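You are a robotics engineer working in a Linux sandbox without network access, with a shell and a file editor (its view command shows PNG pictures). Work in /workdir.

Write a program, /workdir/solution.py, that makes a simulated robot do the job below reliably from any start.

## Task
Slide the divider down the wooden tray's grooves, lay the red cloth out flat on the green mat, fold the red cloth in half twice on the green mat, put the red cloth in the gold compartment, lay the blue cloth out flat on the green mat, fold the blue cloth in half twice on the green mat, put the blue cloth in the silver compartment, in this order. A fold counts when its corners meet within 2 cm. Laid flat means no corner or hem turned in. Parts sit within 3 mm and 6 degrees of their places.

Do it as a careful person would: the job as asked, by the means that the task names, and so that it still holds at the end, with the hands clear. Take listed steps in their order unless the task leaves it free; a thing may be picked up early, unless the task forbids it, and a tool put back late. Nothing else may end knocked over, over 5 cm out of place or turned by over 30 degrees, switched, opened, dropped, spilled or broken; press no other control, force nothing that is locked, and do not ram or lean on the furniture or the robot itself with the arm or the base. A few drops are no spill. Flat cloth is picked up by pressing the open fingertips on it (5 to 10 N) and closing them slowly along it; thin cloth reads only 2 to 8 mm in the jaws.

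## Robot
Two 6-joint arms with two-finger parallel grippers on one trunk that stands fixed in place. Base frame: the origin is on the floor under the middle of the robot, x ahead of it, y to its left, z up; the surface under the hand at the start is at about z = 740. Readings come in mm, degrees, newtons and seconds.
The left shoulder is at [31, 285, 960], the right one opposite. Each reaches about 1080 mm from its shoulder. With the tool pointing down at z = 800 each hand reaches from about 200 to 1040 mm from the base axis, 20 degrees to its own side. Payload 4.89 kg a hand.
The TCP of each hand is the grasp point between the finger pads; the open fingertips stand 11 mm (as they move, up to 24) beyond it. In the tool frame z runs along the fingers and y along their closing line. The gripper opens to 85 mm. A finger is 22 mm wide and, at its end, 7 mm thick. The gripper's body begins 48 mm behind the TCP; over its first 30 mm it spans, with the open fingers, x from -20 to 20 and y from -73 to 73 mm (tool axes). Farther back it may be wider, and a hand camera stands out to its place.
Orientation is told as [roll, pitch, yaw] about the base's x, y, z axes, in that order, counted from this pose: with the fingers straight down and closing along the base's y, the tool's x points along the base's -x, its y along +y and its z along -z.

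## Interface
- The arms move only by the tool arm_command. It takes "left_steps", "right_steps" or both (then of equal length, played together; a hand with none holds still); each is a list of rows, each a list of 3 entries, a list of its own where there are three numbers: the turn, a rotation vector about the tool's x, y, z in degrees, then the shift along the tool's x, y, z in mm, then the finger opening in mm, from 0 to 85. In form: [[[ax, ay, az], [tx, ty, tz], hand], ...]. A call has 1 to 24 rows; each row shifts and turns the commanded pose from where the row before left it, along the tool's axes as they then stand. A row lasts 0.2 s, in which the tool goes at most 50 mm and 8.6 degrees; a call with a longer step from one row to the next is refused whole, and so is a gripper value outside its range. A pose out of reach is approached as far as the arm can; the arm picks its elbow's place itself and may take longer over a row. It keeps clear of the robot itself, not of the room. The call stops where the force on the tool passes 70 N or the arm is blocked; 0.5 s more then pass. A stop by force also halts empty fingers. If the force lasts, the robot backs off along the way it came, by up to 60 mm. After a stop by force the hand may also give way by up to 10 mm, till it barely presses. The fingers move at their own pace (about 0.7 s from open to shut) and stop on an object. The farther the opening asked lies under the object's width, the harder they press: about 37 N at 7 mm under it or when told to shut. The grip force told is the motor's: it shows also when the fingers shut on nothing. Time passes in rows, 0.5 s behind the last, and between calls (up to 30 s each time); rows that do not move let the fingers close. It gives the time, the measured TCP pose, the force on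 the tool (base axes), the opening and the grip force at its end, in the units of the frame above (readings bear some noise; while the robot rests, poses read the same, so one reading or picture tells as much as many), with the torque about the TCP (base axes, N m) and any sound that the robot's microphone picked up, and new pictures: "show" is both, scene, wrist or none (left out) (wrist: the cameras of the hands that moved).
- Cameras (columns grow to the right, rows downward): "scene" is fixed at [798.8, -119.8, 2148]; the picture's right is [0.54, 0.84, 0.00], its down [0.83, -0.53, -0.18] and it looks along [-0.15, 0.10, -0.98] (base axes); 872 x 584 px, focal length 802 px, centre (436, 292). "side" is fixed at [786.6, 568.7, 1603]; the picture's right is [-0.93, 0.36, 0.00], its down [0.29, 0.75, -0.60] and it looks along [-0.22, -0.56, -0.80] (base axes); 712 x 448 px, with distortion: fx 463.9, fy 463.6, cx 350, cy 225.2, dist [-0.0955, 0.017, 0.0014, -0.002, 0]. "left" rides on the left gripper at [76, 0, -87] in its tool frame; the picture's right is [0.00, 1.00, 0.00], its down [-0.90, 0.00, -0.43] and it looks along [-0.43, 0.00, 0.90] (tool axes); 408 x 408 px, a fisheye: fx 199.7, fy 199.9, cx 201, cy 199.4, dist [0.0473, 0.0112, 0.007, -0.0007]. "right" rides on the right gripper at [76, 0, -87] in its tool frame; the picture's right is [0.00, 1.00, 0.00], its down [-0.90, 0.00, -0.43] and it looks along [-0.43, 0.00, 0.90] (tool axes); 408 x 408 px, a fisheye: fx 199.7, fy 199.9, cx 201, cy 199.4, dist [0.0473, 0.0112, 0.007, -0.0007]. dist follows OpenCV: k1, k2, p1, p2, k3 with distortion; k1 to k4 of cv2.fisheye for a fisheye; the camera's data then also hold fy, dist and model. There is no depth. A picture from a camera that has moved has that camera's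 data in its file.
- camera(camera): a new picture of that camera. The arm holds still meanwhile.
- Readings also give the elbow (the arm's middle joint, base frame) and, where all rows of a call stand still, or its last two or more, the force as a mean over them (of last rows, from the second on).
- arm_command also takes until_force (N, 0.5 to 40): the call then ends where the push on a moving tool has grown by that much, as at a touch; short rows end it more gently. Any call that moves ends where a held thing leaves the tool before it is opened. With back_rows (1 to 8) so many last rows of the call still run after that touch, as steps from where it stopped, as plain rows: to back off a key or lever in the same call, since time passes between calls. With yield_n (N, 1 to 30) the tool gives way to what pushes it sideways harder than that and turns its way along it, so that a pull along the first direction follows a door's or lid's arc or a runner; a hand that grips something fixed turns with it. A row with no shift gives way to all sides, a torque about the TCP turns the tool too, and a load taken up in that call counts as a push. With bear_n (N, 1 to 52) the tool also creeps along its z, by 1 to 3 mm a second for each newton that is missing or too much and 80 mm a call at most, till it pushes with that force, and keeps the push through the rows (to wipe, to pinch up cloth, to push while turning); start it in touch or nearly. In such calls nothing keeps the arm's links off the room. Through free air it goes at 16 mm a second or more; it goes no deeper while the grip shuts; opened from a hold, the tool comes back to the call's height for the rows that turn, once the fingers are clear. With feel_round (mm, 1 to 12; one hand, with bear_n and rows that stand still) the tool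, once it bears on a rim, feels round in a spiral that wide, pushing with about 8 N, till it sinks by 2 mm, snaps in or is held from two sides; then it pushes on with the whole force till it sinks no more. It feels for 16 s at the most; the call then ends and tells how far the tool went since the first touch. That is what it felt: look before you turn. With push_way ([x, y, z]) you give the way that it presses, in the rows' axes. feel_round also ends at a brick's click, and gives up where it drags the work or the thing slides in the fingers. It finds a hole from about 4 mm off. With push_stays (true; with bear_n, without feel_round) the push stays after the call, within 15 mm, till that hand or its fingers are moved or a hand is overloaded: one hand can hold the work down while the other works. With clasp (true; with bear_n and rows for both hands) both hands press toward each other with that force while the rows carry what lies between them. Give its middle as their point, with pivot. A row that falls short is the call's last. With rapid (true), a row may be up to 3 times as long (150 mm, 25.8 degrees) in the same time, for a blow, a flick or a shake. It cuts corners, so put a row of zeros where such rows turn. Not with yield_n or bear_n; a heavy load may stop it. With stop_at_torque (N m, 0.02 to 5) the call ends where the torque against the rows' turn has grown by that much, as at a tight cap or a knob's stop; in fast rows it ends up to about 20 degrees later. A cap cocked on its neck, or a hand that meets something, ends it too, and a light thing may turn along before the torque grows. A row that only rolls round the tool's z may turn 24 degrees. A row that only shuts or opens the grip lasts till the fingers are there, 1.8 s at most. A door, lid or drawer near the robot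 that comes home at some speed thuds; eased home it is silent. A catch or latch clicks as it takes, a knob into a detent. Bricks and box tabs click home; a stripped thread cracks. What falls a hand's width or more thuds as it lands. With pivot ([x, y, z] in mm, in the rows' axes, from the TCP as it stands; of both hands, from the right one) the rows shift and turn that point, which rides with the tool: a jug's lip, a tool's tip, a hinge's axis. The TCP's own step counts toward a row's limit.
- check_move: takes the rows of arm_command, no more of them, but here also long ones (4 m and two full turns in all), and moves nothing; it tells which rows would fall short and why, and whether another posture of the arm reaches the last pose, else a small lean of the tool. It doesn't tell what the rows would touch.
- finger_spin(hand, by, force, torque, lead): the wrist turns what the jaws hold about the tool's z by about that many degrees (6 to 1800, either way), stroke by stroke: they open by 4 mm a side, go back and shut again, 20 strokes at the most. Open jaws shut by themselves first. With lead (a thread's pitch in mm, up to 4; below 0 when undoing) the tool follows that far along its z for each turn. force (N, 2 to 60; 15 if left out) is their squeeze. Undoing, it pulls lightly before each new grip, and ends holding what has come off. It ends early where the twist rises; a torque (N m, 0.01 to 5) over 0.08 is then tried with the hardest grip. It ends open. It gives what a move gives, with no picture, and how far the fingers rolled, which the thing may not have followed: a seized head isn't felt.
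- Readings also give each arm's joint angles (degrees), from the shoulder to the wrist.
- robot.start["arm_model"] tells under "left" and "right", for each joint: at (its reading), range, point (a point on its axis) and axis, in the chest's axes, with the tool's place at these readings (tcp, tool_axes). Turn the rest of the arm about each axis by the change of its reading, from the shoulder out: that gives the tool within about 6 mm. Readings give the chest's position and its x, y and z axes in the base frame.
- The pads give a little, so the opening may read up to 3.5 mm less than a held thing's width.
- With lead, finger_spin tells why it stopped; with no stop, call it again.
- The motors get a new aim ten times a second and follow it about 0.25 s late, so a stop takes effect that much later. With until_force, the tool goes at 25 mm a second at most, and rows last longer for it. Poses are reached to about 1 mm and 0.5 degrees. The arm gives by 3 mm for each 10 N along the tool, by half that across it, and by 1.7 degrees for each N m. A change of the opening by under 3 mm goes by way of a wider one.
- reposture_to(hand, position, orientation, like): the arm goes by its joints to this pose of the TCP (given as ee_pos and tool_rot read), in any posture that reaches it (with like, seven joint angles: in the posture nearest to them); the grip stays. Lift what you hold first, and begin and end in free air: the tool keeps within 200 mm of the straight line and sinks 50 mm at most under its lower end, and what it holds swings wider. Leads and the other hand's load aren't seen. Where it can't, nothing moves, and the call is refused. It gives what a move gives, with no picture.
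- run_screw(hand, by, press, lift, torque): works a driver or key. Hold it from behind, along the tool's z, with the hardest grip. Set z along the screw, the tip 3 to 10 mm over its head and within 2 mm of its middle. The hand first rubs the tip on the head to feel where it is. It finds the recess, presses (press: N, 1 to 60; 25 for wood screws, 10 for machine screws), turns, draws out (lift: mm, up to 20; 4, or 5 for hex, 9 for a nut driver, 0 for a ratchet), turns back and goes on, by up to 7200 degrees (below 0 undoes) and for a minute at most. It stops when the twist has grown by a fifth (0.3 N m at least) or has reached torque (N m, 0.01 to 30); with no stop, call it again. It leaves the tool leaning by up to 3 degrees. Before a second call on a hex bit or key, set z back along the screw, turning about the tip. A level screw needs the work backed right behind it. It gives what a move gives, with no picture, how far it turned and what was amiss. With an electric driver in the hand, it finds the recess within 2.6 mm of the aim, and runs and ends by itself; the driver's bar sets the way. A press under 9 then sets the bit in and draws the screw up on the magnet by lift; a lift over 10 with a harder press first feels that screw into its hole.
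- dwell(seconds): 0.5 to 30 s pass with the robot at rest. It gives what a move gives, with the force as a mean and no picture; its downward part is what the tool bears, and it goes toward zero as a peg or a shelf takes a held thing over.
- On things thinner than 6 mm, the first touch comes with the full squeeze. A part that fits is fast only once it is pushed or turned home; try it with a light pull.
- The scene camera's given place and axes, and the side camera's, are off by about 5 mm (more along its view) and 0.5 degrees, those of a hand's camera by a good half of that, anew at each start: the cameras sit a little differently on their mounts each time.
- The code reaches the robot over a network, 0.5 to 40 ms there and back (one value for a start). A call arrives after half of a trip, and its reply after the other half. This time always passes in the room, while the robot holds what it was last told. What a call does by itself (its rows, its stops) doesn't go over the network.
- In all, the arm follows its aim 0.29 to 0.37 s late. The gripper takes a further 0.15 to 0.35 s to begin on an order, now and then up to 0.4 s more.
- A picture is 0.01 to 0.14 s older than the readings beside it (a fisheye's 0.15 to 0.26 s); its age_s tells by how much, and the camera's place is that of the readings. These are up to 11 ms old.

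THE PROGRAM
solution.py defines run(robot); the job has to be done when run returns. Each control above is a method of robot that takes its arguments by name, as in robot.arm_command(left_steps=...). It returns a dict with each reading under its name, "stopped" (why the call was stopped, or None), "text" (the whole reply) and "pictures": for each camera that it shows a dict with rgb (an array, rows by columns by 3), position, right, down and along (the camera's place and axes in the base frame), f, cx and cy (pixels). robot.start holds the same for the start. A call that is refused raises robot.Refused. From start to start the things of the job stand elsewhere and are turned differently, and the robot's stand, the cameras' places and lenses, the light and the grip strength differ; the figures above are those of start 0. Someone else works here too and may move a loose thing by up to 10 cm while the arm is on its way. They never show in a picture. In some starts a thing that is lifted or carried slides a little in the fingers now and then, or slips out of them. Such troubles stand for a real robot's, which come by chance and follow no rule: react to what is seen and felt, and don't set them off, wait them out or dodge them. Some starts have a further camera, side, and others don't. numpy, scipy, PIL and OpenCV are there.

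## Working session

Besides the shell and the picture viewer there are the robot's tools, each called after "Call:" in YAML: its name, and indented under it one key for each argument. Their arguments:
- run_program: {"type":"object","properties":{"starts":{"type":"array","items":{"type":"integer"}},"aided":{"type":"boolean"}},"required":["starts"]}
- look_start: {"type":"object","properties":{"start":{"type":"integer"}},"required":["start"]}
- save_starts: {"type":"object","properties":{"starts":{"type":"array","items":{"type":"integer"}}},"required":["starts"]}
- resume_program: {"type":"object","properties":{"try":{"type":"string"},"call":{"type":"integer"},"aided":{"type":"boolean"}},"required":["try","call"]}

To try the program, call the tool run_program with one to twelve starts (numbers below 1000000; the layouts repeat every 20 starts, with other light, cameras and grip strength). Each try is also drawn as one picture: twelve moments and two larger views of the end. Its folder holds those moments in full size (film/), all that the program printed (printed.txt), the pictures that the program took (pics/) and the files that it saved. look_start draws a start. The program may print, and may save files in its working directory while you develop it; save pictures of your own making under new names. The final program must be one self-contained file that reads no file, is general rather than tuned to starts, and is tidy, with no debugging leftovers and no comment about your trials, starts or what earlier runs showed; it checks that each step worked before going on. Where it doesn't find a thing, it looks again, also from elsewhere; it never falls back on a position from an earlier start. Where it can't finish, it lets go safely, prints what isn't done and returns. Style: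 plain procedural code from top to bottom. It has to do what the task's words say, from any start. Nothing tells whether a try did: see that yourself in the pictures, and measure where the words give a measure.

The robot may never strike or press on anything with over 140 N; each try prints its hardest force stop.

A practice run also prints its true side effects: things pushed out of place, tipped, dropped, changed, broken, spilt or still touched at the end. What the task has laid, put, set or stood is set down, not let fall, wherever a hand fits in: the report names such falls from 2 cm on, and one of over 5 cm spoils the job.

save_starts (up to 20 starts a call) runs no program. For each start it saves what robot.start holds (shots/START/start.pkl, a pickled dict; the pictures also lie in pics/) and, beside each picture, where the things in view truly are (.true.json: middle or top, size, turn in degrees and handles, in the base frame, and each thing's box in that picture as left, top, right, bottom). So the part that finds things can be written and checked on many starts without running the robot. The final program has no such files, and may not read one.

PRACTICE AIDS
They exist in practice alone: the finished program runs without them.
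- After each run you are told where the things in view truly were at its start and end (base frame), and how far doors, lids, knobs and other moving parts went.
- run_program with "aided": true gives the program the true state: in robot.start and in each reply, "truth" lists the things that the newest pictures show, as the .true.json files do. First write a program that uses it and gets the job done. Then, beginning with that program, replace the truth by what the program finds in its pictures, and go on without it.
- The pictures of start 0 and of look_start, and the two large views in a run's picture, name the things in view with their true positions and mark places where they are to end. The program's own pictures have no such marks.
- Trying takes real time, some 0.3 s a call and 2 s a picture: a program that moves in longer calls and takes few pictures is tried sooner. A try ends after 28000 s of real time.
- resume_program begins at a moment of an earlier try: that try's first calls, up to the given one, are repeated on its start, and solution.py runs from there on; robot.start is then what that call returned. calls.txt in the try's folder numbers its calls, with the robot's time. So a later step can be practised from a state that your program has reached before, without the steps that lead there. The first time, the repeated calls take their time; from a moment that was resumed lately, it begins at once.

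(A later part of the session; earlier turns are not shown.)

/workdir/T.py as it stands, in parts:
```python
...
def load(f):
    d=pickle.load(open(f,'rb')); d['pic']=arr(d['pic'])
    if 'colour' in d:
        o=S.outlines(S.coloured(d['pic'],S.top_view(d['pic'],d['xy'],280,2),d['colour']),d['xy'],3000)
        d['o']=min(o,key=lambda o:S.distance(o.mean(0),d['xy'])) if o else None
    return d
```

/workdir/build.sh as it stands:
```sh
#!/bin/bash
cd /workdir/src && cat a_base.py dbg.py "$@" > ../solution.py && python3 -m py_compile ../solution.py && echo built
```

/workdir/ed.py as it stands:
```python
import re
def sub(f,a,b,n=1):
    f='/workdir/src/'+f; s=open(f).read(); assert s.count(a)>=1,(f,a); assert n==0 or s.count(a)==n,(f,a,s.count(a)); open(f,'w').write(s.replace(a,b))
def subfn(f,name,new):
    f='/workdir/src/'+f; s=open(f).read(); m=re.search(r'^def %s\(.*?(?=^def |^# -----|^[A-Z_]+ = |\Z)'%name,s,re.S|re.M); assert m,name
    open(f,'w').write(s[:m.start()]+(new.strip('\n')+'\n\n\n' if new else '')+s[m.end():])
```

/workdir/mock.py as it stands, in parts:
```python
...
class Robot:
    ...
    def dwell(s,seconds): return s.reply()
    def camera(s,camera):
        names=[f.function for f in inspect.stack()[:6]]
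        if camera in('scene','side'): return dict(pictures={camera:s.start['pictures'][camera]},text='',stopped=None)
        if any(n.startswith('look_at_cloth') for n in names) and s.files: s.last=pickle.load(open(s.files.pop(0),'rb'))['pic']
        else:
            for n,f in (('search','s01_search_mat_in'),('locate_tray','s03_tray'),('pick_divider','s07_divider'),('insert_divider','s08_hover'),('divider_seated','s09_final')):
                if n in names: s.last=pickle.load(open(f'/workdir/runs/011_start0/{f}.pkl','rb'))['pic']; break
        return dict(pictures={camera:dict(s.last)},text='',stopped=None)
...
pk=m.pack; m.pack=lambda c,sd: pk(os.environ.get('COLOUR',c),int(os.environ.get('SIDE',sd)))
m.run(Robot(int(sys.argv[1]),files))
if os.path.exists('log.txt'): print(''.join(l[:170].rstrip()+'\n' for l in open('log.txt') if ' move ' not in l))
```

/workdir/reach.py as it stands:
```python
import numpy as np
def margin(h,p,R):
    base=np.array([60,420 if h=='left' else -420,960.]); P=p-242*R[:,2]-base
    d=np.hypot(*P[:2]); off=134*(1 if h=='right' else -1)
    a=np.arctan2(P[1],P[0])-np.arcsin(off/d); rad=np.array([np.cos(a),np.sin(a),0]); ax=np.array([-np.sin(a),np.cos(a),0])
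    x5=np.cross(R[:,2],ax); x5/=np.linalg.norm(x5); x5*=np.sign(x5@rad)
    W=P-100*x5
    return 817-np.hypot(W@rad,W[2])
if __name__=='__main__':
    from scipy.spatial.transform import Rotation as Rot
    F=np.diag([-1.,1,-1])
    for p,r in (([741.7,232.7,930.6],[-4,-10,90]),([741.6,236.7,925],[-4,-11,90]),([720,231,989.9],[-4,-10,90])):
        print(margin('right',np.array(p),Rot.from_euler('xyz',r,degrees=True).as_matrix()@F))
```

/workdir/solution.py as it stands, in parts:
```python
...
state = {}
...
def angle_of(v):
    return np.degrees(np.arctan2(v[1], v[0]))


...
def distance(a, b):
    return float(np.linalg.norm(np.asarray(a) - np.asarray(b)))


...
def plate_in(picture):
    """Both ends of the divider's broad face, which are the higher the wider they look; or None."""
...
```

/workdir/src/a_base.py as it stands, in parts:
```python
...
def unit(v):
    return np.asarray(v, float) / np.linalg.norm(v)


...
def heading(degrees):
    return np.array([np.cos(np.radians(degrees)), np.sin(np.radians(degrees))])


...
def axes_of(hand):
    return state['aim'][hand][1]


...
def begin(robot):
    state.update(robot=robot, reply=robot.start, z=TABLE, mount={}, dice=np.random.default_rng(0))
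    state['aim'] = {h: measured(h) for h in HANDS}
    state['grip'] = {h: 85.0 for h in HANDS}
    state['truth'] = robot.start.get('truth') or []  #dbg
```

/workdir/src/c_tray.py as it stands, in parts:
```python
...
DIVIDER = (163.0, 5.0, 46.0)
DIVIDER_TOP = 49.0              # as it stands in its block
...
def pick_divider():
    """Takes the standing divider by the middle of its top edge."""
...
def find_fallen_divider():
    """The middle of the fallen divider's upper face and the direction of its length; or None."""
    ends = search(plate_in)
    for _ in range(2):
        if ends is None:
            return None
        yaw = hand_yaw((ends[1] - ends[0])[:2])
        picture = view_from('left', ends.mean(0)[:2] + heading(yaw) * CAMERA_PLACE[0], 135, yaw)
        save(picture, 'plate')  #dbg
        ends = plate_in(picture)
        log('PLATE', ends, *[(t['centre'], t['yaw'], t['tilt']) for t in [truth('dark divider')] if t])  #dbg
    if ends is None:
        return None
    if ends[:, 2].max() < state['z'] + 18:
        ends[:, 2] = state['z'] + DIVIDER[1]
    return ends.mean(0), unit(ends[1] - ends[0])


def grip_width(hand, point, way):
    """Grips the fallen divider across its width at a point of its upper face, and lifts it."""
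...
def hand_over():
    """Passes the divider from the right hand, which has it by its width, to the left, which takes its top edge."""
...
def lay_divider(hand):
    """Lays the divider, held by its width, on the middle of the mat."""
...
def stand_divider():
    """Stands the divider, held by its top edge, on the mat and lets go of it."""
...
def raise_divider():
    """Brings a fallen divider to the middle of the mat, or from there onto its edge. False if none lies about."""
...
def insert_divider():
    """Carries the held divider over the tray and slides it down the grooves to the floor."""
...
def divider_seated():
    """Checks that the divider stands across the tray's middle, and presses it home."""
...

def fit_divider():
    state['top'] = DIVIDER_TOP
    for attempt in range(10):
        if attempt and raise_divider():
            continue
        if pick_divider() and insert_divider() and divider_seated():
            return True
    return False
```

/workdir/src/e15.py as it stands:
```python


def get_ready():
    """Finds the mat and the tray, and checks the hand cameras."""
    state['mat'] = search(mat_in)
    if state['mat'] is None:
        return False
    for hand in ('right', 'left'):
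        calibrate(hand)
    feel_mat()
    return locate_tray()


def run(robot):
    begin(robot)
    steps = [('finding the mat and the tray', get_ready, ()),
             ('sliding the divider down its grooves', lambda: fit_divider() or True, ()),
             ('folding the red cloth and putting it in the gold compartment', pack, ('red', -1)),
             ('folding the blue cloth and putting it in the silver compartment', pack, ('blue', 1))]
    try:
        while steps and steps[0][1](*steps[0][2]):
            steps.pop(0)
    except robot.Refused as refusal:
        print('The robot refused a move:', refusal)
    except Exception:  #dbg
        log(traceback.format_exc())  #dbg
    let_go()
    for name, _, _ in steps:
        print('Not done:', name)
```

```bash
cd /workdir; R=runs/016_start6; sed -i 's/^    def camera(s,camera):/    def camera(s,camera):\n        s.start["x"]=0/' mock.py; sed -i 's/^m.run(Robot/m.mount_error=lambda p:np.zeros(3)\nm.run(Robot/' mock.py;  SIDE=1 python3 mock.py 0 $R/v01.pkl $R/v02.pkl $R/v07.pkl $R/v08.pkl $R/v09.pkl $R/v10.pkl $R/v11.pkl | sed -n '1,12p;30,62p'; cat > /tmp/t.py <<'E'
import sys; sys.path.insert(0,'/workdir')
import numpy as np, importlib.util,pickle,cv2,glob
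spec=importlib.util.spec_from_file_location('sol','/workdir/solution.py'); m=importlib.util.module_from_spec(spec); spec.loader.exec_module(m)
m.state.update(z=741.,mat=np.array([614,15.]))
for g in sorted(glob.glob('runs/015_start[0123]/s0[3-9]*')+glob.glob('runs/015_start[09]/s1[0-1]*')+glob.glob('runs/015_start9/s0[789]*')):
    d=pickle.load(open(g,'rb')); e=m.plate_in(d['pic']); t=[t for t in d['truth'] if t['name']=='dark divider']
    print(g[5:],None if e is None else (e.mean(0).round().tolist(),e[:,2].round().tolist(),round(m.distance(*e)),round(m.angle_of(e[1]-e[0]))),[(x['centre'],x['yaw'],x['tilt']) for x in t])
E
python3 /tmp/t.py
```

```text
Not done: folding the red cloth and putting it in the gold compartment
Not done: folding the blue cloth and putting it in the silver compartment
   2.1 SEARCH mat_in left 0 [614.5, 13.0]
   5.0 MOUNT right [0.0, 0.0, 0.0]
   7.9 MOUNT left [0.0, 0.0, 0.0]
  13.1 MAT Z 740.6
  16.1 TRAY SCORE 0.9959999918937683
  16.1 SEARCH tray_in left 0 [[616.0, 330.0], [1.0, 0.0]]
  19.2 TRAY [613.4, 330.5] 0.105 [346.3, 175.1]
  19.2 LABELS [5.2, 4.2]
  22.3 SEARCH divider_in left 0 [[838.6, 49.6], [-0.552, -0.834]]
  26.2 DIVIDER None None [[853.0, 51.0, 767.0], -119.0]
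  84.6 UNEVEN blunt [0.4, 2.3, 2.7, 3.2] stray [1.1, 1.2, 2.5, 3.5] short [0.4, -0.9, -1.0, -3.6, -1.6, -4.6] askew 2.7
  84.6 FLAW 4.6 0.987
  84.6 VARIANT opening1 40
  84.6 VARIANT shift1 2
  89.7 MOMENT [[[0, 0, 0], [0, 0, 7]], [[0, 0, 0], [0, 0, 7]]]
  92.0 PINCH [1.8, 1.8] [40, 40]
 104.5 LOOK 4 once area 32901.9 box [267.8, 131.5] mid [614.2, 21.9] top 800.0
 104.5 MEASURES 126.5 260.3 stray [3.2, 1.0, 0.8, 7.8] blunt [0.2, 0.6, 1.4, 9.1] askew 3.3 sides [256.7, 123.9, 264.0, 129.3]
 112.1 MEASURES 126.5 260.3 stray [3.2, 1.0, 0.8, 7.8] blunt [0.2, 0.6, 1.4, 9.1] askew 3.3 sides [256.7, 123.9, 264.0, 129.3]
 112.1 VARIANT opening2 36
 112.1 VARIANT inset -2
 112.1 EDGE [660.1, 67.6] [0.692, 0.722]
 116.8 MOMENT [[[0, 0, 0], [0, 0, 7]], [[0, 0, 0], [0, 0, 7]]]
 119.1 PINCH [1.8, 1.8] [40, 40]
 130.6 LOOK 5 after area 16694.6 box [134.5, 130.9] mid [623.0, 12.1] top 800.0
 130.6 MEASURES 128.1 130.6 stray [6.3, 1.4, 0.5, 2.0] blunt [2.8, 7.1, 1.1, 3.3] askew 3.5 sides [131.2, 128.9, 130.1, 127.3]
 131.9 LOOK 6 again area 16232.4 box [132.7, 129.3] mid [623.0, 12.5] top 800.0
 131.9 MEASURES 126.1 128.9 stray [5.8, 1.9, 0.9, 1.6] blunt [2.2, 6.8, 0.7, 2.9] askew 4.7 sides [129.8, 127.2, 128.0, 125.0]
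 150.3 VARIANT opening3 28
 156.6 MOMENT [[[0, 0, 0], [0, 0, 7]], [[0, 0, 0], [0, 0, 7]]]
 158.5 PINCH [1.8, 1.8] [40, 40]
 160.8 VARIANT path plumb
 174.9 LOOK 7 stowed top 800.0
 189.9 LOOK 8 it0 top 800.0
 192.8 SEARCH cloth_in left 0 [551.1, -291.3]
 195.7 LOOK 9 pile area 11914.2 box [143.3, 124.8] mid [544.1, -296.7] top 800.0
 195.7 FLAW 99 0.185
 195.7 HEM None
 200.1 MOMENT [[[0, 0, 0], [0, 0, 7]]]
 202.0 PINCH [1.9] [40]
 216.3 LOOK 10 it1 top 800.0
 219.2 SEARCH cloth_in left 0 [551.1, -291.3]
 222.1 LOOK 11 pile area 11914.2 box [143.3, 124.8] mid [544.1, -296.7] top 800.0
015_start0/s03_tray.pkl None [([853.0, 51.0, 767.0], -119.0, 0)]
015_start0/s04_search_divider_in.pkl None [([853.0, 51.0, 767.0], -119.0, 0)]
015_start0/s05_divider.pkl None [([853.0, 51.0, 767.0], -119.0, 0)]
015_start0/s06_divider.pkl ([848.0, 51.0, 746.0], [746.0, 746.0], 97, 60) [([853.0, 51.0, 767.0], -119.0, 0)]
015_start0/s07_hover.pkl None [([759.0, 138.0, 744.0], -117.0, 90)]
015_start0/s08_search_divider_in.pkl ([758.0, 136.0, 746.0], [746.0, 746.0], 159, 62) [([759.0, 138.0, 744.0], -117.0, 90)]
015_start0/s09_divider.pkl ([758.0, 138.0, 753.0], [746.0, 760.0], 159, 59) [([759.0, 138.0, 744.0], -117.0, 90)]
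015_start0/s10_search_divider_in.pkl ([757.0, 136.0, 746.0], [746.0, 746.0], 159, 62) [([759.0, 138.0, 744.0], -117.0, 90)]
015_start0/s11_divider.pkl ([758.0, 139.0, 752.0], [746.0, 758.0], 159, 59) [([759.0, 138.0, 744.0], -117.0, 90)]
015_start1/s03_tray.pkl None [([840.0, 78.0, 767.0], -72.0, 0)]
015_start1/s04_search_divider_in.pkl None [([840.0, 78.0, 767.0], -72.0, 0)]
015_start1/s05_divider.pkl None [([840.0, 78.0, 767.0], -72.0, 0)]
015_start1/s06_divider.pkl None [([840.0, 78.0, 767.0], -72.0, 0)]
015_start1/s07_hover.pkl None [([589.0, 333.0, 823.0], -90.0, 0)]
015_start1/s08_seated.pkl None [([612.0, 333.0, 768.0], -90.0, 0)]
015_start1/s09_search_cloth_in.pkl None [([612.0, 333.0, 768.0], -90.0, 0)]
015_start2/s03_tray.pkl None [([830.0, 71.0, 767.0], -85.0, 0)]
015_start2/s04_search_divider_in.pkl None [([830.0, 71.0, 767.0], -85.0, 0)]
015_start2/s05_divider.pkl None [([830.0, 71.0, 767.0], -85.0, 0)]
015_start2/s06_divider.pkl None [([830.0, 71.0, 767.0], -85.0, 0)]
015_start2/s07_hover.pkl None [([590.0, 333.0, 826.0], -90.0, 0)]
015_start2/s08_seated.pkl None [([613.0, 335.0, 768.0], -90.0, 0)]
015_start2/s09_search_cloth_in.pkl None [([613.0, 335.0, 768.0], -90.0, 0)]
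015_start3/s03_tray.pkl None [([841.0, 115.0, 767.0], -69.0, 0)]
015_start3/s04_search_divider_in.pkl None [([841.0, 115.0, 767.0], -69.0, 0)]
015_start3/s05_divider.pkl None [([841.0, 115.0, 767.0], -69.0, 0)]
015_start3/s06_divider.pkl None [([841.0, 115.0, 767.0], -69.0, 0)]
015_start3/s07_hover.pkl None [([590.0, 333.0, 825.0], -90.0, 0)]
015_start3/s08_seated.pkl None [([615.0, 335.0, 768.0], -90.0, 0)]
015_start3/s09_search_cloth_in.pkl None [([615.0, 335.0, 768.0], -90.0, 0)]
015_start9/s07_hover.pkl ([661.0, 297.0, 768.0], [786.0, 750.0], 101, 81) [([657.0, 264.0, 777.0], -99.0, 93)]
015_start9/s08_search_divider_in.pkl ([656.0, 254.0, 788.0], [810.0, 765.0], 154, 80) [([657.0, 264.0, 777.0], -99.0, 93)]
015_start9/s09_search_divider_in.pkl ([656.0, 266.0, 772.0], [787.0, 756.0], 135, 81) [([657.0, 264.0, 777.0], -99.0, 93)]
015_start9/s10_search_divider_in.pkl ([656.0, 259.0, 783.0], [782.0, 783.0], 148, 82) [([657.0, 264.0, 777.0], -99.0, 93)]
015_start9/s11_search_divider_in.pkl ([650.0, 258.0, 784.0], [823.0, 746.0], 176, 83) [([657.0, 264.0, 777.0], -99.0, 93)]
```

```bash
cd /workdir; python3 - <<'E'
from ed import *
sub('c_tray.py',"""    if ends is None:
        return None
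    if ends[:, 2].max() < state['z'] + 18:""","""    if ends is None or abs(distance(*ends) - DIVIDER[0]) > 30:
        return None
    if ends[:, 2].max() < state['z'] + 22:""")
subfn('c_tray.py','fit_divider','''
def fit_divider():
    state['top'], inserted = DIVIDER_TOP, False
    for attempt in range(10):
        if attempt and raise_divider():
            continue
        inserted |= pick_divider() and insert_divider()
        if inserted and divider_seated():
            return True
    return False
''')
E
./build.sh c_tray.py b_cloth.py e15.py; R=runs/016_start6; for k in 1 2 3; do SIDE=1 python3 mock.py $k $R/v01.pkl $R/v02.pkl $R/v07.pkl $R/v08.pkl $R/v09.pkl $R/v10.pkl $R/v11.pkl | grep -E "REACH|LOW|path|Trace|Error"; done
cat > /tmp/e.py <<'E'


def run(robot):
    begin(robot)
    state.update(mat=np.array([614,15.]),z=741.,tray=(np.array([614,330.]),heading(0)))
    global opening_of
    opening_of=lambda h: 46 if h=='right' or state['grip'][h]>30 else 5
    for way in (unit([0.2,1,0.4]),unit([-0.2,1,-0.4]),unit([1,0.1,0])):
        print(grip_width('left',np.array([657,264,777.]),way), np.round(axes_of('left')[:,2],2), axes_of('left')[:,2]@way); lay_divider('left')
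    print(grip_width('right',np.array([600,0,746.]),unit([1,0.1,0])))
    print(hand_over()); stand_divider()
E
cp /tmp/e.py src/e_t.py; ./build.sh c_tray.py b_cloth.py e_t.py; python3 mock.py 0; grep -c . /tmp/mock/log.txt; tail -14 /tmp/mock/log.txt | cut -c1-200; ./build.sh c_tray.py b_cloth.py e15.py
```

```text
built
 160.6 VARIANT path rim
 640.8 Traceback (most recent call last):
    if state['reply']['clock'] > BUDGET: raise RuntimeError('budget')  #dbg
RuntimeError: budget
 160.8 VARIANT path plumb
 640.2 Traceback (most recent call last):
    if state['reply']['clock'] > BUDGET: raise RuntimeError('budget')  #dbg
RuntimeError: budget
 160.6 VARIANT path rim
 640.8 Traceback (most recent call last):
    if state['reply']['clock'] > BUDGET: raise RuntimeError('budget')  #dbg
RuntimeError: budget
built
True [ 0.07  0.36 -0.93] 1.0736259030934441e-16
True [ 0.07 -0.36 -0.93] -1.0736259030934441e-16
True [ 0.  0. -1.] 0.0
True
True
   8.1 WIDTH 46
  25.4 WIDTH 46
  40.7 WIDTH 46
  56.0 WIDTH 46
  66.1 HANDOVER 5 46

40
  56.0 move 6 real 0 | r e[0, 0, 0] p[600.0, -0.0, 756.6] r[0, 0, 6] f[0, 0, 7] o36.0 g40
  56.0 WIDTH 46
  57.7 move 6 real 0 | r e[0, 0, 0] p[600.0, -0.0, 866.6] r[0, 0, 6] f[0, 0, 7] o36.0 g40
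  61.2 move 15 real 0 | r e[0, 0, 0] p[564.5, -18.5, 905.5] r[45, 0, 20] f[0, 0, 7] o36.0 g40 | l e[0, 0, 0] p[572.2, 130.0, 1013.3] r[45, 0, -160] f[0, 0, 7] o30.0 g40
  62.5 move 4 real 0 | l e[0, 0, 0] p[598.8, 56.9, 935.5] r[45, 0, -160] f[0, 0, 7] o30.0 g40
  64.8 move 9 real 0 | l e[0, 0, 0] p[608.4, 30.3, 907.3] r[45, 0, -160] f[0, 0, 7] o30.0 g40
  66.1 move 4 real 0 | l e[0, 0, 0] p[608.4, 30.3, 907.3] r[45, 0, -160] f[0, 0, 7] o1.8 g40
  66.1 HANDOVER 5 46
  67.2 move 3 real 0 | r e[0, 0, 0] p[564.5, -18.5, 905.5] r[45, 0, 20] f[0, 0, 7] o66.0 g40
  69.7 move 10 real 0 | r e[0, 0, 0] p[520.0, -420.0, 1000.0] r[0, 0, 45] f[0, 0, 7] o66.0 g40
  72.6 move 12 real 0 | l e[0, 0, 0] p[614.0, 15.0, 812.0] r[0, 0, -90] f[0, 0, 7] o1.8 g40
  74.9 move 9 real 0 | l e[0, 0, 0] p[614.0, 15.0, 779.0] r[0, 0, -90] f[0, 0, 7] o1.8 g40
  76.0 move 3 real 0 | l e[0, 0, 0] p[614.0, 15.0, 779.0] r[0, 0, -90] f[0, 0, 7] o9.0 g40
  77.5 move 5 real 0 | l e[0, 0, 0] p[614.0, 15.0, 849.0] r[0, 0, -90] f[0, 0, 7] o30.0 g40
built
```

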